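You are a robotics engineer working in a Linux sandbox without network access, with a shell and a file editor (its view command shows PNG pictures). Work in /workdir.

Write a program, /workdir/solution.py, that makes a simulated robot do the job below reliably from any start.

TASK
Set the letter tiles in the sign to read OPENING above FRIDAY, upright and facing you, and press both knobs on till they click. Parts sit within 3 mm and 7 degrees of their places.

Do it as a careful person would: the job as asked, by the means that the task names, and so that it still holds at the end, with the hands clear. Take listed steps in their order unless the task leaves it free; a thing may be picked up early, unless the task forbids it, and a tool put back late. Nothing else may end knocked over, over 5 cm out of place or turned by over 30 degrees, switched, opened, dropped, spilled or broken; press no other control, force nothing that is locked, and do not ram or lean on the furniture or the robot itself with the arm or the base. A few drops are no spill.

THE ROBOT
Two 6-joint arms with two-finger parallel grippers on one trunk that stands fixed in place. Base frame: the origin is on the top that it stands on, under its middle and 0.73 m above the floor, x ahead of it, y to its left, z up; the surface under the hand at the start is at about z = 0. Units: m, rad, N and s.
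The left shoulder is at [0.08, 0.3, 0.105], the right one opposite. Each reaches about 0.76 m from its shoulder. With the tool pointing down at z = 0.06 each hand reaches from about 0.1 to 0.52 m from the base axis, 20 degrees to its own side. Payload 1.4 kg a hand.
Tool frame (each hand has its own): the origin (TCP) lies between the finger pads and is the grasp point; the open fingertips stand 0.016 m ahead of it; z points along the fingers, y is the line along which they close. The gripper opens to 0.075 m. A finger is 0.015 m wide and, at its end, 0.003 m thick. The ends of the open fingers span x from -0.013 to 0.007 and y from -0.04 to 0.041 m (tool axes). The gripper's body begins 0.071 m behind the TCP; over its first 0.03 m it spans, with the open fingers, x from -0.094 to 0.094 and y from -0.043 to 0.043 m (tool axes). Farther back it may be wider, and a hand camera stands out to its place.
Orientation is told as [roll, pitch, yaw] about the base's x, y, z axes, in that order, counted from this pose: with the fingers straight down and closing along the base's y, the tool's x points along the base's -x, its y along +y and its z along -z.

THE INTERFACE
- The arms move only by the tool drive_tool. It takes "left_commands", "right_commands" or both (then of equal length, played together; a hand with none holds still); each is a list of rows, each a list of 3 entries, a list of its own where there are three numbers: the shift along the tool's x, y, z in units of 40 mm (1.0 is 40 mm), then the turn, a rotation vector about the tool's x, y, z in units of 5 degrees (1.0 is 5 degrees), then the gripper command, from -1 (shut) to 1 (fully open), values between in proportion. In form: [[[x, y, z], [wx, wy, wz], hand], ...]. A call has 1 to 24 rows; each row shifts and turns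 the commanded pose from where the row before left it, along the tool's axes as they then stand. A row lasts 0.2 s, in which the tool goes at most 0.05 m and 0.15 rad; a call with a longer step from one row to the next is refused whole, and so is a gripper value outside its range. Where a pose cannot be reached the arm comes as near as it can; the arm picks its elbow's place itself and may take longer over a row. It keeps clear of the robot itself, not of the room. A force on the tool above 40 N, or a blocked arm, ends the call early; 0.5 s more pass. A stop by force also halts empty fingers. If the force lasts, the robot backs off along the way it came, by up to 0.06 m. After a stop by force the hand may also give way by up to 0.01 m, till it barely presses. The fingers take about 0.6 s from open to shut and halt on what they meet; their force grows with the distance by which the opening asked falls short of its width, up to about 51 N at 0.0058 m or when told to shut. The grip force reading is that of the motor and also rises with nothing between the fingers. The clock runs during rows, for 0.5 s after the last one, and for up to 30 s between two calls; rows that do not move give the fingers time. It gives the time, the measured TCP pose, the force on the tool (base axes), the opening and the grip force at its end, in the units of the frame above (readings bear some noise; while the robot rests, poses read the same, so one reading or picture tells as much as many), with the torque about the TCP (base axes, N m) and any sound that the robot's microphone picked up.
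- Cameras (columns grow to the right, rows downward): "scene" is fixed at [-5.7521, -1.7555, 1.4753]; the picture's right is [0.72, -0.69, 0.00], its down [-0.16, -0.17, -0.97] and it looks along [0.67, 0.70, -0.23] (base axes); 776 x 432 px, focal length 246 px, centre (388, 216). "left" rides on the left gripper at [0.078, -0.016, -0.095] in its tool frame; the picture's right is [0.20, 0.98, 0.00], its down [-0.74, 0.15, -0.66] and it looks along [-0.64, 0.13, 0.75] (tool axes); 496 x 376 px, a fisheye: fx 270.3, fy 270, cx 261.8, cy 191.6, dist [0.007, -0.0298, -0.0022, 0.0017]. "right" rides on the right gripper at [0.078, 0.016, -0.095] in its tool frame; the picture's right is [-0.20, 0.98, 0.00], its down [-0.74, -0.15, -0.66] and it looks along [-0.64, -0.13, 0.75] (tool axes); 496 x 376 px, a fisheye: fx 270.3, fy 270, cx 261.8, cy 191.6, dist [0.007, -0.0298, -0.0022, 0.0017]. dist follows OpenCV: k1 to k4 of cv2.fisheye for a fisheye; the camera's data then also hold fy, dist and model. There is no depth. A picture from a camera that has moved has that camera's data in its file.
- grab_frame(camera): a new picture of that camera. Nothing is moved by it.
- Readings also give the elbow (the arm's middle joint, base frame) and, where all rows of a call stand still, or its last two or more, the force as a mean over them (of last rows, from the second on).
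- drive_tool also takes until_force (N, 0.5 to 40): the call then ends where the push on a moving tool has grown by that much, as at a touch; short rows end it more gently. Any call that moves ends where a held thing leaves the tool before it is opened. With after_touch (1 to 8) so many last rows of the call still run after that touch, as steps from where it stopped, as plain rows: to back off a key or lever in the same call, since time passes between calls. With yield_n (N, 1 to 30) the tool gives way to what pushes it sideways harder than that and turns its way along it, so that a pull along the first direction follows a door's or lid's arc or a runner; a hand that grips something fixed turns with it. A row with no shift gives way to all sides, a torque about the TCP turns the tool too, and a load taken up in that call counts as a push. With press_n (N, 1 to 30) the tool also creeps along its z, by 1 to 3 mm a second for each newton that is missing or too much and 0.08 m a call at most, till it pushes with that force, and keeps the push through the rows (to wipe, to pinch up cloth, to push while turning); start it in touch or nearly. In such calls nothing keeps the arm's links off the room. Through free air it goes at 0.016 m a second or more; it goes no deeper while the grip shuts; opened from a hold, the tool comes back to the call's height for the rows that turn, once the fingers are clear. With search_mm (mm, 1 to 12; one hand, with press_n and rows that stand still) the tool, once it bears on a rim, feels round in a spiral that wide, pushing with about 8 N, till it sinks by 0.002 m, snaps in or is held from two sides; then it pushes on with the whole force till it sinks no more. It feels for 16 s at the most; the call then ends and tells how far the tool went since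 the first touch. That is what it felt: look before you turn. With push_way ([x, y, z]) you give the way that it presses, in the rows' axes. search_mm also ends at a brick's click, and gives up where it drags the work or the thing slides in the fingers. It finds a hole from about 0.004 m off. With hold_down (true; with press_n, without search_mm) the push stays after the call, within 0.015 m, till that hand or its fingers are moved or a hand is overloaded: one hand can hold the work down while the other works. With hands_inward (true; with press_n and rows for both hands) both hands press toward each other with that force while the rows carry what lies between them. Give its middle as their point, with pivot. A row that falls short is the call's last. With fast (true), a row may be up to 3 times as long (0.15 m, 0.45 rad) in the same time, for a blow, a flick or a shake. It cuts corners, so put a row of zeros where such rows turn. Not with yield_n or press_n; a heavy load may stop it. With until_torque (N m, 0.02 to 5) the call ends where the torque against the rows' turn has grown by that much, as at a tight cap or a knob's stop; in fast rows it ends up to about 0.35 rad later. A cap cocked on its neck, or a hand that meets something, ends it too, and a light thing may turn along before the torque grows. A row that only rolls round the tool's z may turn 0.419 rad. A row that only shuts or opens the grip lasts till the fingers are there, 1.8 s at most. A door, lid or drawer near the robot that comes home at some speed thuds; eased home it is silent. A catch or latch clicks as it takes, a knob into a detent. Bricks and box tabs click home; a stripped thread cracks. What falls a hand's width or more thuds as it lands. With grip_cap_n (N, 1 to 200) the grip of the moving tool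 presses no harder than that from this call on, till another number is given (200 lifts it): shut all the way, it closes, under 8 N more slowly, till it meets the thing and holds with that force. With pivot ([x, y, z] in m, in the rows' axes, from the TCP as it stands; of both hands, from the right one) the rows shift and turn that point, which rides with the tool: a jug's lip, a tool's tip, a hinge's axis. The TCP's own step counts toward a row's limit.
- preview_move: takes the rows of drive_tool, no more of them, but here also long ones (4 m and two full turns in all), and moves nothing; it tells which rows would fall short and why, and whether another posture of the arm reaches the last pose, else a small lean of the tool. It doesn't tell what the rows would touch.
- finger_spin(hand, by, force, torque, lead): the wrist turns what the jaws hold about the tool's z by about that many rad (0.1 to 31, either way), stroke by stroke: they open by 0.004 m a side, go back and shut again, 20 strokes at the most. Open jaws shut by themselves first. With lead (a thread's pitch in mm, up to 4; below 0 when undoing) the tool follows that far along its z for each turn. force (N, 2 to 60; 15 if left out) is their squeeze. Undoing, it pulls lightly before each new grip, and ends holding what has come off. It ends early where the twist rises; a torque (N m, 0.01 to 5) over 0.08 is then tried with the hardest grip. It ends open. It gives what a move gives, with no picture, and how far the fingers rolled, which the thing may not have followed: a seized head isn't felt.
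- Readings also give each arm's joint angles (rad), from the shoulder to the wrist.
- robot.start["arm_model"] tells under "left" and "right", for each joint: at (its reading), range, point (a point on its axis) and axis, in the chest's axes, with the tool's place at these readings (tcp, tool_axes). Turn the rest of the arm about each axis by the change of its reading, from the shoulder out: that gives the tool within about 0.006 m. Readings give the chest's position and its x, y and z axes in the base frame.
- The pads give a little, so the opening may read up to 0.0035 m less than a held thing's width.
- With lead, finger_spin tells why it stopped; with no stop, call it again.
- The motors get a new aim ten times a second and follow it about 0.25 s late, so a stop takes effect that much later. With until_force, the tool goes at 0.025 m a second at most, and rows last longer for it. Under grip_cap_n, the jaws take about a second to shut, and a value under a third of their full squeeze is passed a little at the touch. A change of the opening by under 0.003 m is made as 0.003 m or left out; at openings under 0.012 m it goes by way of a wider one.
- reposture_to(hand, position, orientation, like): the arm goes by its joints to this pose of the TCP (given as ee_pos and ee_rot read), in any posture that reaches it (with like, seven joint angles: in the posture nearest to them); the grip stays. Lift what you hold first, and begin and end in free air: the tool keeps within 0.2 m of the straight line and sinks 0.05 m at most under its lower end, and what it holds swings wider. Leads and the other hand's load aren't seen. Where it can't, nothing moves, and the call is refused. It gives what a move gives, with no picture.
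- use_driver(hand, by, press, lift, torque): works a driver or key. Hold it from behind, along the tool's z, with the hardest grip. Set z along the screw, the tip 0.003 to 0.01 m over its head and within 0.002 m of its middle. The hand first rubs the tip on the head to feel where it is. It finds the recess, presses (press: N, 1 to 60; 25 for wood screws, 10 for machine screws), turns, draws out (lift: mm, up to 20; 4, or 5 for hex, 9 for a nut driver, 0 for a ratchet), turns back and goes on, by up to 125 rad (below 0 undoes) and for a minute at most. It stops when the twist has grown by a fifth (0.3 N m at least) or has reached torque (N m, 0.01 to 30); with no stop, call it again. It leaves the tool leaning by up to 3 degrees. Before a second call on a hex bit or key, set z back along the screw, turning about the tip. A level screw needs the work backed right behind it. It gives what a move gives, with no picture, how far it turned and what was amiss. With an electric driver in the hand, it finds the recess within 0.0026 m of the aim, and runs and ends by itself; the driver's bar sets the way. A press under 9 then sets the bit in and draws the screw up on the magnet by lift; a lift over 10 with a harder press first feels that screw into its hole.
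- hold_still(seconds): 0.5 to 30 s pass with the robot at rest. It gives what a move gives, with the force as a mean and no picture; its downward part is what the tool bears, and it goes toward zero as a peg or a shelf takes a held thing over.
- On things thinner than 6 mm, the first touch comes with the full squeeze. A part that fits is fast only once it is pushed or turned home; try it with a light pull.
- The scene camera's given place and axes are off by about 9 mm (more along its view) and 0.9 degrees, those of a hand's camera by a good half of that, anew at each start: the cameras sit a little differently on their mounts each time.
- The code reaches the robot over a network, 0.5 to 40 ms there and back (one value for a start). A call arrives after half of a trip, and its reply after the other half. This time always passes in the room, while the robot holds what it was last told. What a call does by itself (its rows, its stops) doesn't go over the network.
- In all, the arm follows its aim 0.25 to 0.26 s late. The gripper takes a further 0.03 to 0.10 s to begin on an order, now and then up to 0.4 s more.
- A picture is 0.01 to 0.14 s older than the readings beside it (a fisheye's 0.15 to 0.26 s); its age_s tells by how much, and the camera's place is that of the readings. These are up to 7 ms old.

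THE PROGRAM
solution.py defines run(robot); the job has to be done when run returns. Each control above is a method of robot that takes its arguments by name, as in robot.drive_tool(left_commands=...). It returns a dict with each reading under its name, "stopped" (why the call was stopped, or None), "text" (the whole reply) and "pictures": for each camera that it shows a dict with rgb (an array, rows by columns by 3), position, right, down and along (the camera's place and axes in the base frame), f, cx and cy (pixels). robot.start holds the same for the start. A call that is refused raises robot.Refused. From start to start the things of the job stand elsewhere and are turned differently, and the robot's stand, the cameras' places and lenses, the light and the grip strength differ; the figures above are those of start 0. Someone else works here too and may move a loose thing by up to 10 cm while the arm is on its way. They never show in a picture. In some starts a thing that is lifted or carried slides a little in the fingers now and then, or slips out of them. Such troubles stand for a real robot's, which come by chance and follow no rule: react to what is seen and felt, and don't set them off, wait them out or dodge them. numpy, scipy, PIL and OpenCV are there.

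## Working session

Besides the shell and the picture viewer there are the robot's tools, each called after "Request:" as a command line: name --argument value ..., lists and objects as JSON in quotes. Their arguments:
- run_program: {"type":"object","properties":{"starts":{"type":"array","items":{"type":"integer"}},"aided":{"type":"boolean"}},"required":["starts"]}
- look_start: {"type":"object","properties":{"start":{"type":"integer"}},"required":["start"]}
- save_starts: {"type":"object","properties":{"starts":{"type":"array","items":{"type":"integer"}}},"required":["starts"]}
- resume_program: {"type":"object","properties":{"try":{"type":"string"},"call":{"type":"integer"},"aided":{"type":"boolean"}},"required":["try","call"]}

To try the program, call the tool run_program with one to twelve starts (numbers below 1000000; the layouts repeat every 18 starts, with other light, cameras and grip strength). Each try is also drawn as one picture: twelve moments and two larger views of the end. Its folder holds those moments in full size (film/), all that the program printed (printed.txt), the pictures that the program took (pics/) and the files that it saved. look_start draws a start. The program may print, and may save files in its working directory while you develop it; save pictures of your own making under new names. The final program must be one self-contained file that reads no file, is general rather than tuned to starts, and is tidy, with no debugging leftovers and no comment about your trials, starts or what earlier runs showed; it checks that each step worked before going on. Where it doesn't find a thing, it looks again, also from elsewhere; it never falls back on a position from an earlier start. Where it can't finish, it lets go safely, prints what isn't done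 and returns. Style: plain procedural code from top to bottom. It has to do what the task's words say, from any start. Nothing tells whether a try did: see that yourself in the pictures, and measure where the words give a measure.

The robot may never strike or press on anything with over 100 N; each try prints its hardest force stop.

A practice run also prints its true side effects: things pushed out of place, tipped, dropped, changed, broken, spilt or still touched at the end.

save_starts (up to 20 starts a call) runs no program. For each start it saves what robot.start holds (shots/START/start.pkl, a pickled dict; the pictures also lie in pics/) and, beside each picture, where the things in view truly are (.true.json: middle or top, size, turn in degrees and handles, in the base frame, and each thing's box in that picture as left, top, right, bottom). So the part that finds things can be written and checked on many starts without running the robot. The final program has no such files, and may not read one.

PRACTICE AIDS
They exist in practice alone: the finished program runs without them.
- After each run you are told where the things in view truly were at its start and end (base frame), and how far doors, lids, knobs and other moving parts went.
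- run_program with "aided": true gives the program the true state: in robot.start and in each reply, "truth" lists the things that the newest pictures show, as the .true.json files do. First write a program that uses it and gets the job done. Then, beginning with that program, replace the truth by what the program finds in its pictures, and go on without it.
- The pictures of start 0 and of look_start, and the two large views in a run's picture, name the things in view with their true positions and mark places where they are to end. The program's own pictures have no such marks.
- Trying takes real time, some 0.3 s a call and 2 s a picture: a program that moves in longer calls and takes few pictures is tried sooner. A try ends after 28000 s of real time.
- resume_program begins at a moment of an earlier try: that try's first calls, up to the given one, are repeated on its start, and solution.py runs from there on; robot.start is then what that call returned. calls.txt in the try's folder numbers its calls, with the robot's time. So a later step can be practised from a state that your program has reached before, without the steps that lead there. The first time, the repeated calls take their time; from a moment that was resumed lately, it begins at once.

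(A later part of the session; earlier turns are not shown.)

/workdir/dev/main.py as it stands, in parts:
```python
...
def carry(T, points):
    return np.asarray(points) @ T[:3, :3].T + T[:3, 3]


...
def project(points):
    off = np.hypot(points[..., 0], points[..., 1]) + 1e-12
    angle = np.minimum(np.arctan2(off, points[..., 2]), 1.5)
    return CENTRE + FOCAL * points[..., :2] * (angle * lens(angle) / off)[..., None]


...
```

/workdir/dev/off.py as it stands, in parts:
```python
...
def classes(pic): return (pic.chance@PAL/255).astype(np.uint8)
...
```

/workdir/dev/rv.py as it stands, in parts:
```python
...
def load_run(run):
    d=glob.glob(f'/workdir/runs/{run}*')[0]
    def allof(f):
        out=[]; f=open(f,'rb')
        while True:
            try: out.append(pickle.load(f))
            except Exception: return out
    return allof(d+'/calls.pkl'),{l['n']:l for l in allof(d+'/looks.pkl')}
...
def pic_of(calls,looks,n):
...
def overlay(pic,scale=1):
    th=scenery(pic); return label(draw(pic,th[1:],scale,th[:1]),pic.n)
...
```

View /tmp/v.png

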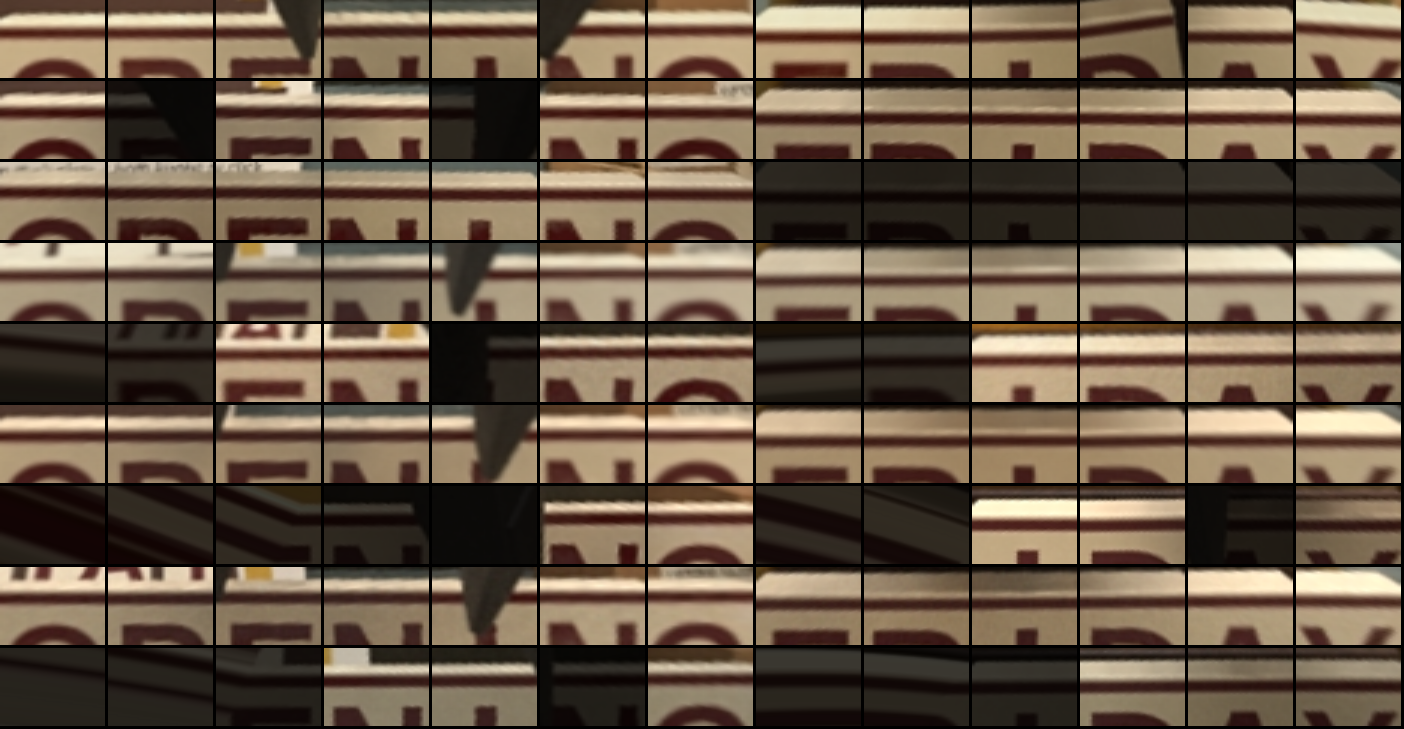

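```bash
cd /workdir/dev; python3 rv.py 020_start142 "[47,52,54,56,59,63]" r
```

```text
(no output)
```

View /tmp/v.png

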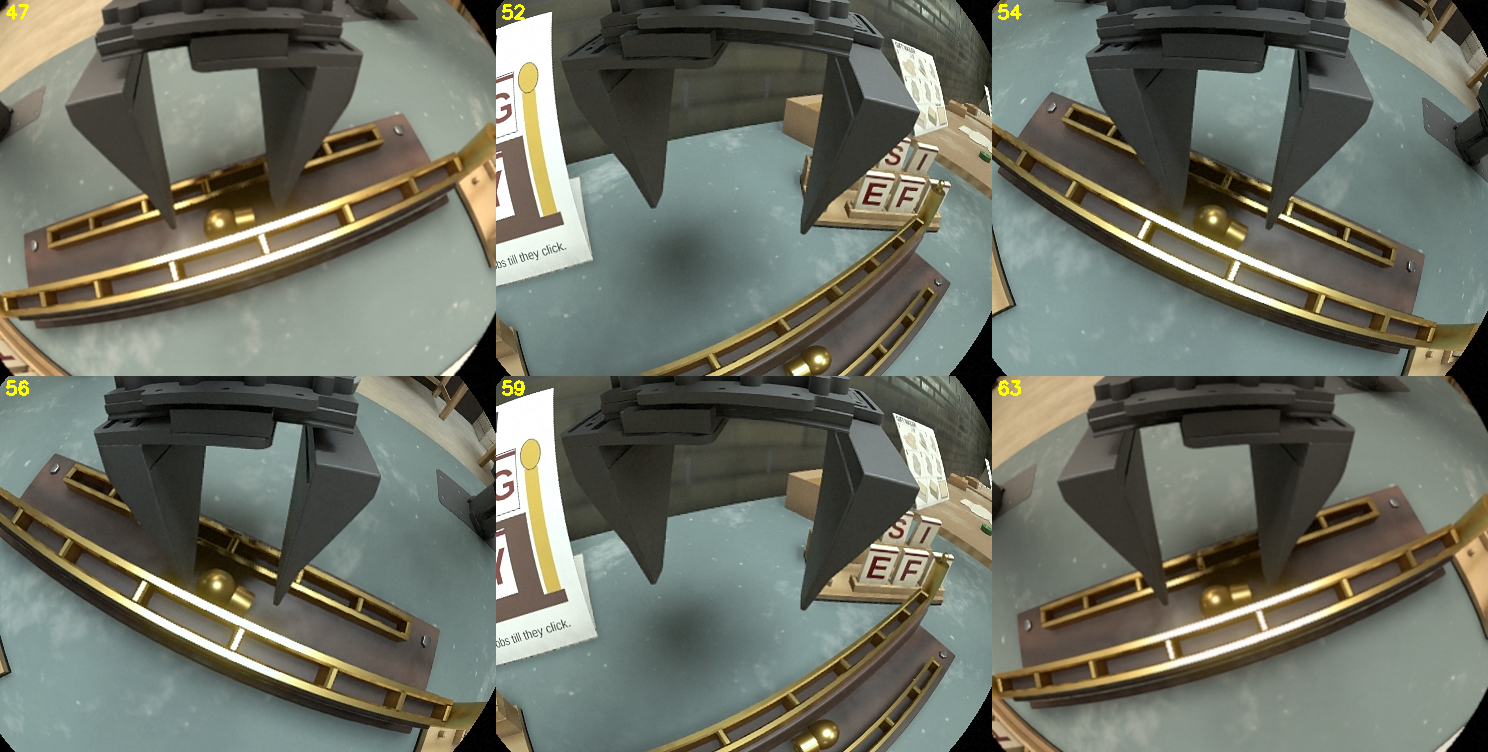

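```bash
cd /workdir/dev; cat > t40.py <<'EOF'
from rv import *
calls,looks=load_run('020_start142')
ims=[]
for n in (47,54,56,63):
    pic=pic_of(calls,looks,n)
    k=[p for p in W.parts if p.name=='the second knob'][0]
    c=project(carry(inv(pic.camera),np.array([0.303,0.002,0.0245])))
    x,y=np.int32(c)
    raw=pic.image[...,::-1]
    cl=classes(pic)
    ov=overlay(pic)
    row=[cv2.resize(im[y-50:y+50,x-60:x+60],None,fx=4,fy=4,interpolation=cv2.INTER_NEAREST) for im in (raw,cl)]
    ims.append(np.hstack(row))
cv2.imwrite('/tmp/v.png',np.vstack([np.hstack(ims[:2]),np.hstack(ims[2:])]))
EOF
python3 t40.py
```

```text
(no output)
```

View /tmp/v.png

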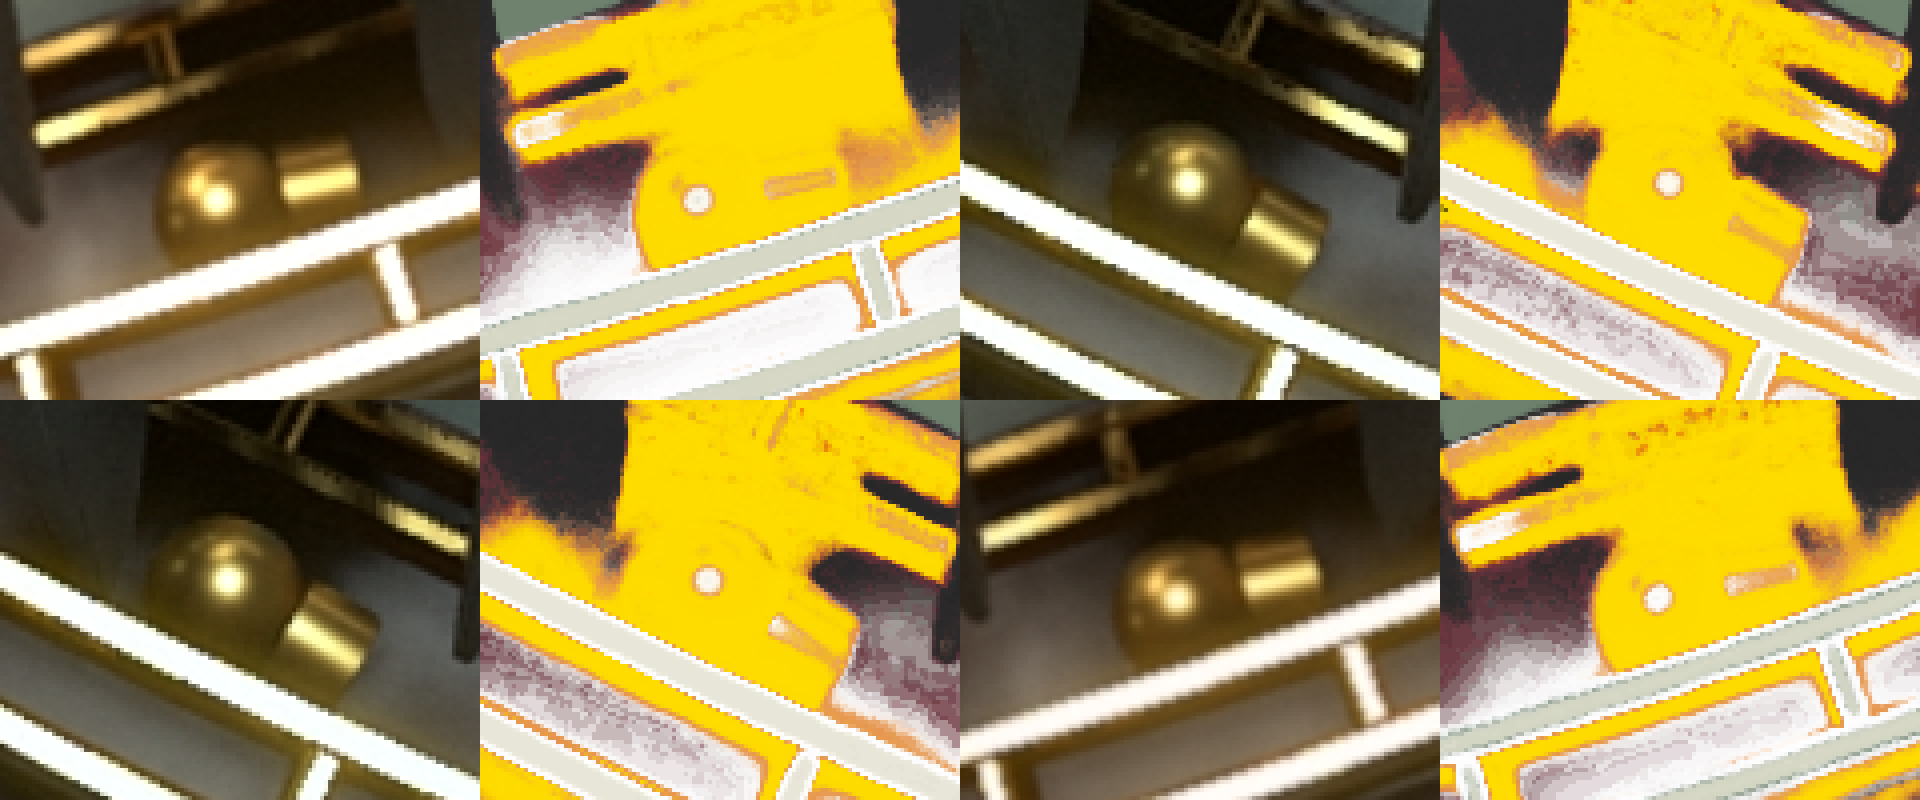

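```bash
cd /workdir; grep -v "   move" runs/020_start146/log.txt | cut -c1-200 | grep -E "knob|costs|loose|search|PRINT [^t]" | head -90; ls runs/020_start146 | head -20
```

```text
  36 loose the first knob 72 0.86 0.35 1.00 65 0.30 [325.3 431.0 10.7] [-0.68 -0.73 0.11]
  36 loose the second knob 72 0.85 0.40 1.00 37 1.83 [477.0 -393.5 14.8] [0.64 -0.76 0.10]
 454 costs inf 0.14
 454 PRINT the first knob: to a better place with the left hand
 457 loose the first knob 10 0.91 0.30 1.00 87 0.06 [324.9 430.0 10.3] [-0.68 -0.73 0.12]
 459 loose the first knob 10 0.90 0.24 1.00 98 0.02 [325.0 429.6 10.5] [-0.67 -0.73 0.12]
 462 loose the first knob 10 0.88 0.26 1.00 107 0.03 [324.3 428.4 12.5] [-0.69 -0.72 0.11]
 462 pick knob [0.4 -0.1 -1.2 -3.1 -1.6 1.1]
 474 loose the first knob 10 0.90 0.28 1.00 86 0.07 [197.0 479.3 12.8] [-0.71 0.69 0.11]
 474 costs 0.07 inf
 474 PRINT the first knob: to the left post with the left hand
 477 loose the first knob 10 0.92 0.31 0.95 76 0.43 [197.0 477.1 10.3] [-0.71 0.69 0.10]
 479 loose the first knob 10 0.92 0.27 0.92 95 0.05 [196.9 476.7 9.5] [-0.72 0.69 0.11]
 482 loose the first knob 10 0.90 0.27 0.91 105 0.12 [196.7 475.9 8.3] [-0.71 0.70 0.11]
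 482 pick knob [1.0 -0.3 -0.6 1.2 -2.5 -3.2]
 483 pick knob [1.3 0.5 0.8 2.4 -2.6 -2.8]
 484 pick knob [1.1 0.4 0.1 1.9 -2.6 -2.4]
 508 costs inf 0.40
 508 PRINT the second knob: to a better place with the right hand
 511 loose the second knob 10 0.86 0.32 0.99 98 1.19 [473.0 -397.3 8.6] [0.67 -0.74 0.11]
 513 loose the second knob 10 0.87 0.29 0.99 109 0.12 [475.3 -398.4 12.1] [0.67 -0.73 0.11]
 515 loose the second knob 10 0.86 0.28 0.99 130 0.02 [475.2 -397.9 12.3] [0.67 -0.73 0.10]
 515 pick knob [0.1 -0.5 -0.1 -1.4 2.7 -9.3]
 516 PRINT the second knob is not gripped; trying anew
 517 costs inf 0.55
 517 PRINT the second knob: to a better place with the right hand
 519 loose the second knob 10 0.90 0.27 0.87 99 0.08 [477.1 -397.2 12.0] [0.66 -0.75 0.11]
 521 loose the second knob 10 0.89 0.25 0.88 103 0.41 [476.5 -398.2 10.3] [0.65 -0.75 0.10]
 523 loose the second knob 10 0.88 0.21 0.84 127 1.67 [472.9 -397.4 5.6] [0.66 -0.74 0.10]
 523 pick knob [-0.5 0.1 0.6 -1.8 -2.3 -9.6]
 524 PRINT the second knob is not gripped; trying anew
 525 costs inf 3.58
 525 PRINT the second knob: to a better place with the right hand
 527 loose the second knob 10 0.87 0.29 1.00 106 1.06 [473.5 -398.0 9.7] [0.67 -0.74 0.10]
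 529 loose the second knob 10 0.90 0.24 1.00 113 0.05 [473.4 -397.6 9.6] [0.67 -0.73 0.10]
 531 loose the second knob 10 0.89 0.26 1.00 124 0.43 [471.8 -397.4 7.2] [0.68 -0.73 0.09]
 531 pick knob [0.2 0.3 -0.6 -2.9 1.0 -7.7]
 532 pick knob [0.0 -0.2 -0.0 -3.0 0.9 -8.0]
 533 pick knob [-0.3 -0.6 0.2 -2.0 0.4 -7.7]
 535 PRINT the second knob is not gripped; trying anew
 536 costs inf 2.47
 536 PRINT the second knob: to a better place with the right hand
 538 loose the second knob 10 0.89 0.24 1.00 103 1.23 [476.1 -399.2 11.9] [0.67 -0.73 0.09]
 540 loose the second knob 10 0.89 0.24 0.97 113 0.33 [476.2 -397.5 10.1] [0.67 -0.74 0.08]
 543 loose the second knob 1 0.83 0.28 0.81 113 1.29 [473.3 -398.1 6.6] [0.67 -0.74 0.06]
 543 pick knob [0.4 -0.7 -0.8 -5.5 3.2 -4.5]
 544 pick knob [0.7 -2.2 -0.8 -4.5 2.9 -4.3]
 545 pick knob [-0.6 -1.5 -0.2 -4.2 3.4 -4.9]
 559 loose the second knob 10 0.90 0.30 1.00 104 0.66 [151.1 -98.9 14.1] [-0.68 0.72 0.09]
 559 costs 0.25 inf
 559 PRINT the second knob: to the right post with the right hand
 561 loose the second knob 10 0.89 0.35 0.99 87 0.21 [150.9 -98.8 11.9] [-0.68 0.73 0.11]
 563 loose the second knob 10 0.90 0.34 0.99 95 0.22 [150.8 -98.1 12.5] [-0.68 0.73 0.11]
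 565 loose the second knob 10 0.89 0.40 1.00 113 0.26 [150.4 -98.5 13.9] [-0.68 0.72 0.11]
 565 pick knob [0.3 -0.1 0.7 6.4 -1.3 -7.8]
 566 pick knob [-0.1 0.5 0.7 6.7 -0.9 -7.5]
 567 pick knob [-0.6 1.0 0.9 7.2 -0.8 -7.0]
 569 PRINT the second knob is not gripped; trying anew
 570 costs 1.25 0.25
 570 PRINT the second knob: to a better place with the right hand
 572 loose the second knob 10 0.87 0.23 0.98 106 0.15 [151.5 -96.8 13.5] [-0.68 0.72 0.10]
 574 loose the second knob 10 0.85 0.22 0.99 111 0.04 [151.9 -95.9 13.5] [-0.69 0.72 0.10]
 576 loose the second knob 10 0.85 0.23 0.95 131 0.11 [151.4 -97.1 14.5] [-0.67 0.74 0.10]
 576 pick knob [0.4 -0.2 -1.0 -0.8 -2.8 -9.1]
 577 PRINT the second knob is not gripped; trying anew
 578 costs 1.25 0.25
 578 PRINT the second knob: to a better place with the right hand
 580 loose the second knob 10 0.89 0.31 0.92 112 0.07 [150.7 -98.3 14.3] [-0.68 0.72 0.10]
 582 loose the second knob 10 0.90 0.30 0.93 120 0.10 [151.6 -97.5 13.1] [-0.68 0.72 0.11]
 584 loose the second knob 10 0.89 0.32 0.92 146 0.50 [150.5 -98.3 15.2] [-0.68 0.72 0.13]
 584 pick knob [0.1 0.1 -0.2 2.5 -1.2 -9.4]
 585 PRINT the second knob is not gripped; trying anew
 586 costs 1.25 0.25
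 586 PRINT the second knob: to a better place with the right hand
 589 loose the second knob 10 0.89 0.26 1.00 101 0.10 [149.9 -96.4 14.7] [-0.67 0.73 0.12]
 591 loose the second knob 10 0.89 0.23 0.99 107 0.44 [149.1 -94.8 14.2] [-0.66 0.74 0.10]
 593 loose the second knob 10 0.88 0.24 0.90 113 0.28 [148.0 -95.7 16.0] [-0.67 0.73 0.10]
 593 pick knob [0.2 0.1 1.0 -0.2 2.3 -7.4]
 594 pick knob [0.4 0.0 -0.6 0.5 1.7 -6.9]
 595 pick knob [0.2 0.2 -0.5 0.2 1.7 -6.7]
 597 PRINT the second knob is not gripped; trying anew
 598 costs 1.25 0.25
 598 PRINT the second knob: to a better place with the right hand
 600 loose the second knob 10 0.89 0.31 1.00 104 0.14 [149.9 -95.8 13.1] [-0.68 0.72 0.11]
 602 loose the second knob 10 0.90 0.29 1.00 107 0.02 [150.4 -95.4 12.8] [-0.69 0.72 0.11]
 604 loose the second knob 10 0.87 0.33 1.00 123 0.43 [149.0 -95.3 15.1] [-0.67 0.73 0.11]
 604 pick knob [0.3 -0.3 -1.2 2.0 1.6 -9.6]
 605 PRINT the second knob is not gripped; trying anew
 606 costs 1.25 0.25
 606 PRINT the second knob: to a better place with the left hand
calls.pkl
calls.txt
film
film.png
log.txt
looks.pkl
pics
printed.txt
solution.py
```

```bash
cd /workdir; awk '$1>=508 && $1<=580' runs/020_start146/log.txt | cut -c1-200; awk '$1>=606' runs/020_start146/log.txt | grep -v "   move" | cut -c1-200 | grep -v loose | head -120
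```

```text
 508    move [-0.07 0.52 -0.14 -0.14 -0.10 0.15] [0.1 1.2 -1.4 0.9 0.0 0.8] [-0.0 1.2 -5.8 4.6 -0.0 -0.0]
 508 costs inf 0.40
 508 PRINT the second knob: to a better place with the right hand
 508 (0, 0, 0, 14) [147.2 -97.2 12.5]
 509    move [0.2 -0.1 0.5 -0.6 -0.0 1.2] [-0.4 -1.1 1.1 0.5 -0.7 0.3] [-68.8 -27.1 21.1 1.2 -2.0 -2.0]
 510    move [-0.2 -0.6 3.5 -1.9 -0.1 0.1] [0.4 0.5 2.0 -0.6 0.5 0.8] [14.5 58.0 -39.5 3.0 2.5 36.2]
 511 loose the second knob 10 0.86 0.32 0.99 98 1.19 [473.0 -397.3 8.6] [0.67 -0.74 0.11]
 512    move [0.15 1.00 0.78 -0.07 0.40 0.19] [-0.26 -0.17 1.00 -0.43 -0.50 -0.41] [0.0 -0.0 2.2 -2.2 -0.0 0.0]
 513 loose the second knob 10 0.87 0.29 0.99 109 0.12 [475.3 -398.4 12.1] [0.67 -0.73 0.11]
 514    move [-0.33 0.11 0.72 -0.57 -0.27 -0.12] [0.3 0.9 1.2 -0.9 0.4 0.6] [0.0 0.2 1.7 -1.9 -0.0 0.0]
 514 touched 10.71
 515 loose the second knob 10 0.86 0.28 0.99 130 0.02 [475.2 -397.9 12.3] [0.67 -0.73 0.10]
 515 pick knob [0.1 -0.5 -0.1 -1.4 2.7 -9.3]
 515 gripped 38.90
 516 PRINT the second knob is not gripped; trying anew
 517    move [-0.1 -0.7 -0.3 1.0 0.4 -0.3] [0.3 -1.9 0.1 0.5 -0.5 0.5] [-0.0 -2.5 0.8 -0.4 -0.1 -0.0]
 517 costs inf 0.55
 517 PRINT the second knob: to a better place with the right hand
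 517 (1, 0, 0, 14) [146.0 -675.0 12.5]
 518    move [-0.29 -0.02 0.18 -0.12 0.17 -0.15] [0.3 -1.6 0.5 0.7 -0.7 -0.7] [7.1 -1.5 3.6 1.6 -1.0 -83.0]
 519 loose the second knob 10 0.90 0.27 0.87 99 0.08 [477.1 -397.2 12.0] [0.66 -0.75 0.11]
 520    move [-0.11 -0.09 0.48 -0.03 -0.09 -0.35] [0.39 0.66 0.85 -0.31 0.53 0.43] [0.0 0.1 2.0 -2.1 -0.0 0.0]
 521 loose the second knob 10 0.89 0.25 0.88 103 0.41 [476.5 -398.2 10.3] [0.65 -0.75 0.10]
 522    move [0.1 0.1 0.9 -1.1 0.1 0.2] [-0.3 0.9 1.4 -1.3 -0.7 -0.4] [0.0 0.3 1.5 -1.8 -0.0 0.0]
 522 touched 9.15
 523 loose the second knob 10 0.88 0.21 0.84 127 1.67 [472.9 -397.4 5.6] [0.66 -0.74 0.10]
 523 pick knob [-0.5 0.1 0.6 -1.8 -2.3 -9.6]
 523 gripped 51.90
 524 PRINT the second knob is not gripped; trying anew
 525    move [0.0 0.3 -1.3 1.4 -0.2 0.1] [-0.3 -1.2 -1.0 0.9 0.4 -0.4] [0.1 -2.5 0.8 -0.4 0.2 0.1]
 525 costs inf 3.58
 525 PRINT the second knob: to a better place with the right hand
 525 (0, 18, 0, 14) [147.2 -97.2 12.5]
 526    move [0.09 -0.46 0.78 -0.46 0.03 -0.18] [-0.3 -1.9 0.9 -0.6 0.7 0.6] [-4.0 -13.2 22.7 -22.2 10.3 84.0]
 527 loose the second knob 10 0.87 0.29 1.00 106 1.06 [473.5 -398.0 9.7] [0.67 -0.74 0.10]
 528    move [0.13 -0.11 0.69 -0.72 -0.05 -0.03] [-0.2 0.7 1.0 -0.9 0.6 -0.6] [0.0 0.4 1.5 -1.9 0.0 0.0]
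 529 loose the second knob 10 0.90 0.24 1.00 113 0.05 [473.4 -397.6 9.6] [0.67 -0.73 0.10]
 530    move [0.01 0.28 0.40 -0.56 0.42 0.29] [-0.2 1.0 0.9 -0.8 -0.5 -0.4] [0.0 0.5 1.2 -1.8 0.0 0.0]
 530 touched 7.70
 531 loose the second knob 10 0.89 0.26 1.00 124 0.43 [471.8 -397.4 7.2] [0.68 -0.73 0.09]
 531 pick knob [0.2 0.3 -0.6 -2.9 1.0 -7.7]
 532    move [0.0 0.5 1.2 -1.5 0.2 0.0] [-0.2 1.5 2.0 -2.3 0.8 0.8] [0.0 0.0 2.0 -2.3 0.3 0.5]
 532 pick knob [0.0 -0.2 -0.0 -3.0 0.9 -8.0]
 533    move [0.0 0.7 0.7 -1.2 0.2 -0.1] [-0.2 1.6 2.0 -2.3 1.0 0.6] [0.0 0.0 2.1 -2.4 0.2 0.0]
 533 pick knob [-0.3 -0.6 0.2 -2.0 0.4 -7.7]
 534    move [-0.1 0.7 0.9 -1.4 -0.1 -0.4] [-0.3 1.7 2.1 -2.5 0.7 -0.9] [0.0 0.0 2.0 -2.6 0.0 -0.5]
 534 gripped 38.90
 535 PRINT the second knob is not gripped; trying anew
 536    move [0.07 0.53 -0.78 0.80 -0.36 0.26] [-0.2 -1.0 -2.0 1.5 0.4 -0.5] [-0.0 -0.4 -2.9 3.2 -0.0 -0.0]
 536 costs inf 2.47
 536 PRINT the second knob: to a better place with the right hand
 536 (0, 36, 0, 14) [147.2 -97.2 12.5]
 537    move [0.08 -0.01 -0.13 0.18 0.36 -0.21] [0.5 -1.3 0.3 -0.3 1.1 0.5] [4.5 -10.5 21.1 -23.3 11.6 0.4]
 538 loose the second knob 10 0.89 0.24 1.00 103 1.23 [476.1 -399.2 11.9] [0.67 -0.73 0.09]
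 539    move [-0.35 0.14 -0.01 0.38 -0.31 0.52] [0.32 0.79 0.37 -0.11 0.74 -0.16] [0.0 0.7 1.3 -2.0 0.0 0.0]
 540 loose the second knob 10 0.89 0.24 0.97 113 0.33 [476.2 -397.5 10.1] [0.67 -0.74 0.08]
 541    move [0.17 0.12 0.12 0.22 0.25 -0.13] [-0.25 0.81 0.49 -0.19 -0.66 0.58] [0.0 0.8 1.0 -1.9 0.0 0.0]
 542    move [-0.41 0.77 0.43 -0.64 -0.84 0.43] [0.2 1.6 1.0 -0.9 0.1 -0.2] [0.2 0.8 0.9 -1.2 0.3 -0.1]
 542   down 1.00 6.44 [-0.9 1.9 7.2]
 542 touched 4.95
 543 loose the second knob 1 0.83 0.28 0.81 113 1.29 [473.3 -398.1 6.6] [0.67 -0.74 0.06]
 543 pick knob [0.4 -0.7 -0.8 -5.5 3.2 -4.5]
 544    move [-0.55 0.52 0.32 0.12 -0.88 0.67] [-0.2 1.4 1.3 -0.8 0.1 1.4] [0.0 0.0 1.8 -1.8 0.6 0.7]
 544 pick knob [0.7 -2.2 -0.8 -4.5 2.9 -4.3]
 545    move [-0.64 0.46 0.56 -0.39 -1.00 -0.12] [-1.0 1.3 1.8 -1.2 -1.9 0.7] [-1.2 0.0 1.1 -0.9 -2.7 0.0]
 545 pick knob [-0.6 -1.5 -0.2 -4.2 3.4 -4.9]
 546    move [0.02 0.89 0.15 0.46 0.78 0.12] [-0.4 2.2 0.7 1.5 1.7 0.8] [0.00 0.89 0.00 0.34 0.90 0.51]
 547 gripped 24.50
 548    move [0.05 -0.02 0.48 0.57 -0.17 -0.27] [-0.3 -1.7 -1.5 1.0 0.6 0.6] [-0.0 -1.0 -2.4 3.4 -0.0 -0.0]
 549 held [0.9 1.6 -1.3] [4.9 -0.1 10.8] 0.82 105 0.26 0.25 [0.19 0.09]
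 552    move [0.25 0.07 -0.16 -0.27 0.50 0.16] [-0.2 -0.6 -0.0 0.8 -1.4 0.8] [-11.6 -8.9 41.5 9.2 -14.0 3.8]
 554    move [0.12 0.02 0.37 -0.82 -0.23 0.20] [0.60 -0.02 0.44 -0.90 0.30 0.91] [0.0 1.4 2.1 -3.6 0.0 0.0]
 555    move [-0.15 0.61 -0.26 0.27 0.02 -0.37] [0.5 0.7 0.2 -0.7 -1.5 0.6] [0.1 1.1 1.7 -3.3 -0.2 0.2]
 555   down 1.00 0.18 [1.3 -1.2 4.3]
 558    move [0.58 -0.46 -0.08 0.22 0.15 0.83] [0.1 -1.0 -1.4 1.0 -0.4 0.1] [-0.0 -1.0 -3.0 4.0 -0.0 -0.0]
 559 loose the second knob 10 0.90 0.30 1.00 104 0.66 [151.1 -98.9 14.1] [-0.68 0.72 0.09]
 559 costs 0.25 inf
 559 PRINT the second knob: to the right post with the right hand
 560    move [-0.00 0.58 -0.04 0.07 0.06 -0.20] [0.5 0.9 0.3 1.1 1.0 0.5] [20.3 29.3 20.6 0.6 26.0 23.8]
 561 loose the second knob 10 0.89 0.35 0.99 87 0.21 [150.9 -98.8 11.9] [-0.68 0.73 0.11]
 562    move [-0.16 0.29 -0.03 0.19 0.39 -0.00] [-0.50 0.74 0.21 -0.34 -0.57 -0.64] [0.0 1.2 0.8 -2.0 -0.0 0.0]
 563 loose the second knob 10 0.90 0.34 0.99 95 0.22 [150.8 -98.1 12.5] [-0.68 0.73 0.11]
 564    move [0.10 0.88 -0.00 -0.65 -0.28 -0.20] [-0.4 1.4 0.2 -1.0 0.7 0.5] [0.0 1.2 0.6 -1.9 -0.0 0.0]
 564 touched 12.21
 565 loose the second knob 10 0.89 0.40 1.00 113 0.26 [150.4 -98.5 13.9] [-0.68 0.72 0.11]
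 565 pick knob [0.3 -0.1 0.7 6.4 -1.3 -7.8]
 566    move [0.0 1.5 0.4 -1.6 -0.7 -0.3] [-0.4 2.8 0.6 -2.6 -1.7 0.2] [0.0 2.1 0.0 -1.0 -0.6 0.0]
 566 pick knob [-0.1 0.5 0.7 6.7 -0.9 -7.5]
 567    move [0.2 1.4 0.4 -1.7 -0.7 -0.3] [-0.2 2.7 0.8 -2.9 -2.3 -0.1] [0.0 1.9 0.0 -1.2 -0.7 0.0]
 567 pick knob [-0.6 1.0 0.9 7.2 -0.8 -7.0]
 568    move [0.0 0.2 1.2 -2.7 -0.9 -1.1] [-0.2 0.9 2.0 -3.9 -2.7 -1.7] [0.0 0.0 1.4 -2.9 -1.1 -1.4]
 568 gripped 39.60
 569 PRINT the second knob is not gripped; trying anew
 570    move [0.35 -0.48 0.06 0.23 0.78 0.42] [-0.1 -1.3 -1.1 1.3 -0.5 -0.2] [-0.0 -1.5 -1.7 3.2 0.0 -0.0]
 570 costs 1.25 0.25
 570 PRINT the second knob: to a better place with the right hand
 570 (0, 0, 0, 14) [172.2 -147.2 12.5]
 571    move [0.31 0.25 -0.17 0.32 0.27 0.08] [-0.13 -0.62 0.06 -0.06 -0.56 -0.53] [-14.1 -22.9 12.7 -17.4 -25.3 -21.0]
 572 loose the second knob 10 0.87 0.23 0.98 106 0.15 [151.5 -96.8 13.5] [-0.68 0.72 0.10]
 573    move [-0.11 0.12 0.10 0.29 0.05 0.56] [0.38 0.56 0.29 -0.05 0.67 -0.07] [0.0 0.8 1.5 -2.3 0.0 0.0]
 574 loose the second knob 10 0.85 0.22 0.99 111 0.04 [151.9 -95.9 13.5] [-0.69 0.72 0.10]
 575    move [0.24 0.22 0.38 -0.34 -0.10 -0.08] [-0.18 0.69 0.60 -0.57 0.58 0.61] [0.0 1.0 1.3 -2.3 0.0 0.0]
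 575 touched 10.81
 576 loose the second knob 10 0.85 0.23 0.95 131 0.11 [151.4 -97.1 14.5] [-0.67 0.74 0.10]
 576 pick knob [0.4 -0.2 -1.0 -0.8 -2.8 -9.1]
 576 gripped 39.60
 577 PRINT the second knob is not gripped; trying anew
 578    move [0.43 -0.05 -0.24 -0.04 -0.01 0.44] [-0.0 -0.9 -1.6 0.9 0.6 -0.2] [-0.0 -0.8 -2.7 3.6 -0.0 -0.0]
 578 costs 1.25 0.25
 578 PRINT the second knob: to a better place with the right hand
 578 (0, -18, 0, 14) [172.2 -147.2 12.5]
 579    move [0.30 0.29 -0.15 -0.02 0.13 0.18] [0.8 0.8 -1.5 1.0 0.9 0.9] [9.3 10.7 -4.0 4.8 14.4 11.5]
 580 loose the second knob 10 0.89 0.31 0.92 112 0.07 [150.7 -98.3 14.3] [-0.68 0.72 0.10]
 606 costs 1.25 0.25
 606 PRINT the second knob: to a better place with the left hand
 606 (2, 0, 0, 14) [171.0 100.0 12.5]
 613   down 1.00 -0.68 [0.0 -1.0 1.5]
 614   down 5.00 -0.98 [1.7 -2.8 7.3]
 614 touched 3.22
 615 pick knob [-0.2 -0.2 -0.5 -2.9 1.4 1.3]
 616 gripped 24.40
 618 held [-0.75 -0.67 0.24] [0.5 0.0 4.7] 0.99 99 0.28 0.29 [0.05 0.08]
 622   down 1.00 2.23 [1.3 1.1 7.6]
 626 costs 0.25 inf
 626 PRINT the second knob: to the right post with the right hand
 634   down 1.00 10.84 [-3.5 -1.2 11.0]
 634 touched 10.05
 635 pick knob [0.4 1.5 0.8 5.8 -1.5 -8.5]
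 636 pick knob [0.4 1.7 0.6 5.5 -1.7 -9.1]
 636 gripped 39.50
 637 PRINT the second knob is not gripped; trying anew
 638 costs 1.27 0.26
 638 PRINT the second knob: to a better place with the right hand
 638 (2, 0, 0, 14) [172.2 -147.2 12.5]
 644 touched 12.54
 645 pick knob [0.2 0.2 -0.1 -1.2 -0.4 -7.3]
 646 pick knob [-0.1 0.3 -0.1 -0.9 -1.2 -7.5]
 647 pick knob [-0.5 0.4 -0.4 -0.2 -1.9 -7.0]
 648 gripped 39.60
 649 PRINT the second knob is not gripped; trying anew
 650 costs 1.25 0.25
 650 PRINT the second knob: to a better place with the right hand
 650 (0, 0, 0, 14) [172.2 -147.2 12.5]
 656 touched 10.84
 657 pick knob [-0.1 -0.0 -1.5 -0.1 -1.1 -9.1]
 657 gripped 39.50
 658 PRINT the second knob is not gripped; trying anew
 659 costs 1.25 0.25
 659 PRINT the second knob: to a better place with the right hand
 659 (0, -18, 0, 14) [172.2 -147.2 12.5]
 664 touched 11.32
 665 pick knob [-0.3 0.8 -0.3 1.5 -1.6 -10.1]
 665 gripped 39.40
 666 PRINT the second knob is not gripped; trying anew
 667 costs 1.25 0.25
 667 PRINT the second knob: to a better place with the left hand
 667 (0, 0, 0, 14) [196.0 -75.0 12.5]
 676   down 1.00 0.13 [-0.2 0.6 6.8]
 676 touched 3.02
 677 pick knob [0.3 0.0 -1.6 -0.0 0.0 -1.1]
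 678 gripped 24.40
 680 held [-0.31 -0.39 -0.34] [-2.4 0.4 6.8] 0.95 111 0.26 0.26 [0.18 0.92]
 684   down 1.00 -0.03 [0.3 0.2 2.3]
 685   down 5.00 -0.48 [-1.6 0.3 7.7]
 689 costs 0.25 inf
 689 PRINT the second knob: to the right post with the right hand
 697 touched 11.52
 698 pick knob [0.0 0.8 -0.8 5.3 -2.3 -8.8]
 699 pick knob [0.3 2.0 -1.0 4.4 -4.1 -9.0]
 699 gripped 39.20
 700 PRINT the second knob is not gripped; trying anew
 701 costs 1.25 0.25
 701 PRINT the second knob: to a better place with the left hand
 701 (0, 0, 0, 14) [146.0 50.0 12.5]
 710   down 1.00 1.36 [-1.3 0.2 7.7]
 710 touched 2.90
 711 pick knob [0.2 -0.4 -0.2 -3.8 0.7 -0.7]
 712 pick knob [-0.1 -1.2 0.3 -2.9 0.7 -1.1]
 713 gripped 24.50
 715 held [-1.0 -0.4 0.1] [1.1 0.3 6.3] 0.97 116 0.26 0.27 [0.29 0.69]
 719   down 1.00 -0.13 [-1.4 0.3 5.3]
 723 costs 0.25 inf
 723 PRINT the second knob: to the right post with the right hand
 729 REPLY None [('right hand out of reach, approached as far as the arm can', "row 4 (row 4: the arm would meet the robot's body; short by 0.007 m and 0.0 rad)")]
 729 PRINT the right arm was stopped: right hand out of reach, approached as far as the arm can: row 4 (row 4: the arm would meet the robot's body; short by 0.007 m and 0.0 rad); trying anew
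 731 costs 1.28 0.25
 731 PRINT the second knob: to a better place with the right hand
 731 (0, 0, 0, 14) [172.2 -147.2 12.5]
 737   down 1.00 8.54 [-0.7 2.1 9.8]
 737 touched 9.95
 738 pick knob [0.9 1.4 -0.0 -1.0 -4.2 -9.1]
 738 gripped 39.50
 739 PRINT the second knob is not gripped; trying anew
 740 costs 2.12 0.90
 740 PRINT the second knob: to a better place with the right hand
 740 (2, 0, 0, 14) [172.2 -147.2 12.5]
 747   down 1.00 9.06 [0.3 1.3 9.7]
 747 touched 11.69
 748 pick knob [-0.9 0.5 -0.6 -1.0 3.2 -8.3]
 749 pick knob [-1.3 0.3 0.3 -1.0 2.7 -7.9]
 750 pick knob [-1.3 0.5 -0.0 -1.0 3.1 -8.1]
 751 gripped 39.50
 752 PRINT the second knob is not gripped; trying anew
 753 costs 1.47 0.25
 753 PRINT the second knob: to a better place with the right hand
 753 (0, -18, 0, 14) [172.2 -147.2 12.5]
 759 touched 19.57
 760 pick knob [0.0 -0.0 -0.3 5.3 -0.8 -17.5]
 760 gripped 39.60
 761 PRINT the second knob is not gripped; trying anew
 766   stripe tile O 0.00 0.00 0.39
 766   stripe tile P 0.00 0.50 0.38
 766   stripe tile E 0.00 0.50 0.36
 766   stripe tile N 0.00 0.50 0.39
 766   stripe tile I -0.50 0.50 0.25
 766   stripe tile N 0.00 0.50 0.39
 766   stripe tile G 0.00 0.50 0.38
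 766   stripe tile F 0.00 -0.50 0.38
 766   stripe tile R 0.00 -0.50 0.38
 766   stripe tile I 0.00 -0.50 0.39
 766   stripe tile D 0.00 0.00 0.38
 766   stripe tile A 0.00 0.00 0.38
 766   stripe tile Y 0.00 -0.50 0.37
 769   stripe tile N 0.00 0.00 0.39
 769   stripe tile G 0.00 0.50 0.39
 769   stripe tile D 0.00 -0.50 0.39
 769   stripe tile A 0.00 -0.50 0.39
 769   stripe tile Y 0.00 -0.50 0.39
 769 inspected sign [0.96 1.00 1.00 1.00 1.00 1.00 1.00 0.82 0.97 1.00 1.00 1.00 1.00] [0.96 1.00 1.00 1.00 1.00 1.00 1.00 0.82 0.97 1.00 1.00 1.00 1.00] [0.57 0.56 0.90 1.00 0.96 0.90 0.90 0.92 0.98 
 770 PRINT Not done: the second knob is not pressed on
```

```bash
cd /workdir; cat src/p1_base.py src/p4_filter.py
```

```text
"""Set the letter tiles in the sign to read OPENING above FRIDAY and press both knobs on.

The hand cameras find the sign, the holders, the tiles and the knobs by fitting their shapes to the
pictures. The same fits teach a filter how far each arm is from where it reads. Every pick and
every insertion is aimed by a fresh picture and checked by another.
"""
import itertools
import math
from types import SimpleNamespace as Record

import cv2
import numpy as np
from scipy.ndimage import correlate1d, gaussian_filter, gaussian_filter1d, maximum_filter
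from scipy.optimize import linear_sum_assignment
from scipy.spatial import ConvexHull

MM, DEG = 0.001, math.pi / 180
WORDS = ("OPENING", "FRIDAY")
SIDE = {"left": 1.0, "right": -1.0}
OTHER = {"left": "right", "right": "left"}
UP = np.array([0.0, 0.0, 1.0])
W = Record()  # all that is known about the robot and the table; run() fills it


class Trouble(Exception):
    """A step did not work; the caller looks again and tries anew."""


# ---------------------------------------------------------------- rigid motions

def rx(a):
    c, s = math.cos(a), math.sin(a)
    return np.array([[1, 0, 0], [0, c, -s], [0, s, c]])


def ry(a):
    c, s = math.cos(a), math.sin(a)
    return np.array([[c, 0, s], [0, 1, 0], [-s, 0, c]])


def rz(a):
    c, s = math.cos(a), math.sin(a)
    return np.array([[c, -s, 0], [s, c, 0], [0, 0, 1]])


def rot(vector):
    return cv2.Rodrigues(np.array(vector, float))[0]


def rotvec(R):
    axis = np.array([R[2, 1] - R[1, 2], R[0, 2] - R[2, 0], R[1, 0] - R[0, 1]]) / 2
    sine, cosine = norm(axis), (R[0, 0] + R[1, 1] + R[2, 2] - 1) / 2
    if cosine < -0.9:
        return cv2.Rodrigues(np.array(R))[0].ravel()
    return axis * (math.atan2(sine, cosine) / sine if sine > 1e-12 else 1)


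def frame(R=np.eye(3), p=(0, 0, 0)):
    T = np.eye(4)
    T[:3, :3], T[:3, 3] = R, p
    return T


def shift(x, y, z):
    return frame(p=(x, y, z))


def inv(T):
    return frame(T[:3, :3].T, -T[:3, :3].T @ T[:3, 3])


def carry(T, points):
    return np.asarray(points) @ T[:3, :3].T + T[:3, 3]


def exp6(v):
    return frame(rot(v[:3]), v[3:6])


def log6(T):
    return np.concatenate([rotvec(T[:3, :3]), T[:3, 3]])


def norm(v):
    return np.sqrt(np.sum(np.square(v), axis=-1))


def unit(v):
    return v / (norm(v)[..., None] + 1e-12)


def wrap(angle):
    return (angle + math.pi) % (2 * math.pi) - math.pi


def spread(turn, move):
    """Covariance of a pose from its standard deviations in degrees and millimetres."""
    return np.diag(np.r_[np.ones(3) * turn * DEG, np.ones(3) * move * MM] ** 2)


# ---------------------------------------------------------------- the arm

DOWN = np.diag([-1.0, 1.0, -1.0])
UPPER, FORE, WRIST, HAND, ASIDE = 0.264, math.hypot(0.245, 0.06), 0.0741, 0.1661, 0.044
ELBOW_ZERO = math.pi / 2 + math.atan2(0.06, 0.245)
LOWEST = np.array([-2.583, -1.535, 0.035, -1.535, 0.035, -2.059])
HIGHEST = np.array([3.019, 2.059, 3.054, 1.535, 3.106, 2.059])
HOME = np.array([-30, -10, 90, 82, 90, 0]) * DEG  # raised and swung outward


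def foot(hand):
    return np.array([0.06, SIDE[hand] * 0.3, 0.0])


def chain(hand, q):
    """The places of shoulder, elbow and both wrist joints, and the tool's pose."""
    side = SIDE[hand]
    R = rz(-side * q[0])
    rise = ELBOW_ZERO - q[1] - q[2]
    shoulder = foot(hand) + R @ (0.02, 0, 0.105)
    elbow = shoulder + R @ (UPPER * math.sin(q[1]), 0, UPPER * math.cos(q[1]))
    bend = elbow + R @ (FORE * math.cos(rise), 0, FORE * math.sin(rise))
    R = R @ ry(q[1] + q[2] + q[3] - math.pi)
    wrist = bend - WRIST * R[:, 2]
    R = R @ rx(side * (q[4] - math.pi / 2)) @ rz(side * q[5]) @ DOWN
    return (shoulder, elbow, bend, wrist), frame(R, wrist + HAND * R[:, 2] + ASIDE * R[:, 0])


def forward(hand, q):
    return chain(hand, q)[1]


def inverse(hand, T):
    """Joint angles for a tool pose; None where the arm is too short."""
    side = SIDE[hand]
    wrist = T[:3, 3] - HAND * T[:3, 2] - ASIDE * T[:3, 0] - foot(hand)
    swing = math.atan2(wrist[1], wrist[0])
    R = rz(-swing) @ T[:3, :3] @ DOWN
    pitch = math.atan2(R[0, 2], R[2, 2])
    lean = math.asin(min(1, max(-1, -R[1, 2])))
    out = math.hypot(wrist[0], wrist[1]) - 0.02 + WRIST * math.sin(pitch)
    up = wrist[2] - 0.105 + WRIST * math.cos(pitch)
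    span, slope = math.hypot(out, up), math.atan2(up, out)
    if not 0.03 < span < UPPER + FORE - 1e-4:
        return None
    q2 = math.pi / 2 - slope - math.acos((UPPER ** 2 + span ** 2 - FORE ** 2) / (2 * UPPER * span))
    q3 = ELBOW_ZERO - q2 - slope + math.acos((FORE ** 2 + span ** 2 - UPPER ** 2) / (2 * FORE * span))
    return np.array([-side * swing, q2, q3, pitch + math.pi - q2 - q3, side * lean + math.pi / 2,
                     side * math.atan2(R[1, 0], R[1, 1])])


def spare(q):
    """How far the joints are from their limits, and from folding the hand onto the shoulder."""
    if q is None:
        return -1.0
    return min((q - LOWEST).min(), (HIGHEST - q).min(), q[2] - 14 * DEG, q[1] + 55 * DEG)


def tool_pose(p, heading=0.0, pitch=0.0):
    return frame(rz(heading) @ ry(-pitch) @ DOWN, p)


def read_pose(reply, hand):
    roll, pitch, yaw = reply[hand + "_ee_rot"]
    return frame(rz(yaw) @ ry(pitch) @ rx(roll) @ DOWN, reply[hand + "_ee_pos"])


# ---------------------------------------------------------------- where arms and fixtures truly are

# For each arm: offsets of the joints, their sag and their play, the foot's pose, the hand's pose on the wrist,
# and a rest that changes from posture to posture.
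OFFSET, SAG, PLAY, FOOT, FLANGE, REST = (slice(6 * k, 6 * k + 6) for k in range(6))
ARM_SPREAD = np.r_[[1.2 * DEG] + [2 * DEG] * 5, np.array([0, 1, 1, 3, 3, 0]) * DEG, [0.15 * DEG] * 6,
                   [0.6 * DEG] * 3, [8 * MM] * 3, [1 * DEG] * 3, [2 * MM] * 3, [0.4 * DEG] * 3, [1.8 * MM] * 3]
USUAL_PLAY = np.array([0.3, 0, 0, 0.1, 0.2, 0.2]) * DEG
FRICTION = np.array([0.5, 1.05, 1.05, 0.85, 0.7, 0.75]) * DEG
ARM_AT = {"left": 0, "right": 36}
FIXTURE_AT = {name: slice(72 + 3 * k, 75 + 3 * k) for k, name in enumerate(FIXTURES)}


def reset_filter():
    W.state = np.zeros(72 + 3 * len(FIXTURES))
    W.cov = np.diag(np.r_[ARM_SPREAD, ARM_SPREAD, np.zeros(3 * len(FIXTURES))] ** 2)
    W.posture = {hand: np.zeros(6) for hand in SIDE}


def arm_state(hand, state=None):
    return (W.state if state is None else state)[ARM_AT[hand]:ARM_AT[hand] + 36]


def levers(hand, q, point=(-0.04, 0, -0.09)):
    """The lever that a weight at this point of the tool has on each joint; by default it is the hand's own."""
    joints, tool = chain(hand, q)
    arms = carry(tool, point) - np.array(joints)
    outward = rz(-SIDE[hand] * q[0])
    return np.r_[0, arms[:3] @ outward[:, 0], arms[3] @ outward[:, 1] * SIDE[hand], 0]


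def joint_error(hand, q, lag, errors):
    """True less read joint angles; lag is the command's lead over the reading."""
    return errors[OFFSET] + errors[SAG] * levers(hand, q) * 4 - (USUAL_PLAY + errors[PLAY]) * np.clip(lag / FRICTION, -1, 1)


def true_pose(hand, q, lag=np.zeros(6), state=None):
    errors = arm_state(hand, state)
    tool = forward(hand, q + joint_error(hand, q, lag, errors))
    return exp6(errors[FOOT]) @ tool @ exp6(errors[FLANGE] + errors[REST])


def joints_for(hand, T):
    """The readings at which the tool truly has pose T; None where it is out of reach."""
    errors = arm_state(hand)
    q = inverse(hand, inv(exp6(errors[FOOT])) @ T @ inv(exp6(errors[FLANGE] + errors[REST])))
    return None if q is None else q - joint_error(hand, q - errors[OFFSET], np.zeros(6), errors)


def fixture_pose(name, state=None):
    x, y, yaw = (W.state if state is None else state)[FIXTURE_AT[name]]
    return frame(rz(yaw), (x, y, 0))


def camera_pose(pic, state=None):
    return true_pose(pic.hand, pic.q, pic.lag, state) @ W.mount[pic.hand]


def age_rest(pic):
    """The unexplained rest of an arm's error is forgotten as the arm moves."""
    keep = 0.8 * math.exp(-norm(pic.q - W.posture[pic.hand]) / (25 * DEG))
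    W.posture[pic.hand] = pic.q
    rest = ARM_AT[pic.hand] + np.arange(36)[REST]
    W.state[rest] *= keep
    W.cov[rest] *= keep
    W.cov[:, rest] *= keep
    W.cov[rest, rest] += (1 - keep ** 2) * ARM_SPREAD[REST] ** 2


def place_fixture(name, place, doubt):
    """Start afresh with a fixture's x, y and yaw."""
    at = FIXTURE_AT[name]
    W.state[at], W.cov[at], W.cov[:, at] = place, 0, 0
    W.cov[at, at] = np.diag([doubt, doubt, doubt / 0.2]) ** 2
    W.found.add(name)


def sensitivity(pic, pose_of):
    """A thing's expected pose in the camera, and how that changes with the filter's state."""
    M = inv(camera_pose(pic)) @ pose_of(W.state)
    J = np.zeros((6, len(W.state)))
    for k in np.r_[ARM_AT[pic.hand]:ARM_AT[pic.hand] + 36, 72:len(W.state)]:
        state = W.state.copy()
        state[k] += 1e-5
        J[:, k] = log6(inv(camera_pose(pic, state) @ M) @ pose_of(state)) / 1e-5
    return M, J


def learn_height(hand, points, floor):
    """The lowest of these points of the tool rests on a floor: let the filter learn from it, if that is believable."""
    def height(state):
        return carry(true_pose(hand, W.q[hand], lag_of(hand), state), points)[:, 2].min() - floor

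    error = height(W.state)
    if abs(error) < 10 * MM:
        J = np.array([height(W.state + 1e-5 * axis) - error for axis in np.eye(len(W.state))]) / 1e-5
        gain = W.cov @ J / (J @ W.cov @ J + (0.8 * MM) ** 2)
        W.state, W.cov = W.state - gain * error, W.cov - np.outer(gain, J @ W.cov)
    note("touched", error / MM)


def reach_for(solids, M, cov):
    """How many pixels a thing's edges may be off."""
    ends = np.concatenate([part.points for part in solids])
    pixels = project(carry(M, ends))
    ends, pixels = ends[in_view(pixels, -60)], pixels[in_view(pixels, -60)]
    if not len(ends):
        return 0
    values, vectors = np.linalg.eigh(cov)
    moves = [norm(project(carry(M @ exp6(v), ends)) - pixels) for v in (vectors * np.sqrt(values.clip(0, None))).T]
    return 2 + 1.3 * np.median(norm(np.transpose(moves)))


def scenery(pic, without=()):
    """All known things as (solids, pose in the camera), but for those named."""
    view = inv(camera_pose(pic))
    things = [(pic.gripper, inv(W.mount[pic.hand]))]
    things += [(FIXTURES[name], view @ fixture_pose(name)) for name in sorted(W.found) if name not in without]
    for part in W.parts:
        if not any(part is other for other in without) and part.where in ("seated", "loose", pic.hand):
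            things.append((part.shape, inv(W.mount[pic.hand]) @ part.pose if part.where == pic.hand else view @ pose_of(part)))
    return things


def pose_of(part):
    """Where a seated or loose part is."""
    return seat_pose(part.seat) @ part.pose if part.where == "seated" else part.pose


def seat_pose(seat):
    return fixture_pose(seat.fixture) @ shift(*seat.place)


def sight_fixture(pic, name, solids=None, least=0.45):
    """Fit a fixture to the picture and let the filter learn from it. Gives the fit; None where it isn't seen."""
    solids = solids or FIXTURES[name]
    M, J = sensitivity(pic, lambda state: fixture_pose(name, state))
    cov = J @ W.cov @ J.T
    reach = reach_for(solids, M, cov)
    if not reach:
        return None
    seen = fit(pic, solids, M, cov + spread(0.15, 0.5), scenery(pic, [name]), reach)
    if seen.count < 40:
        return None
    seen.agrees = seen.good > least and seen.strain < 40
    if seen.agrees:
        gain = W.cov @ J.T
        W.state = W.state + gain @ seen.pull
        W.cov = W.cov - gain @ np.linalg.solve(np.eye(6) + seen.info @ (cov + spread(0.15, 0.5)), seen.info) @ gain.T
        W.cov = (W.cov + W.cov.T) / 2
    return seen
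```

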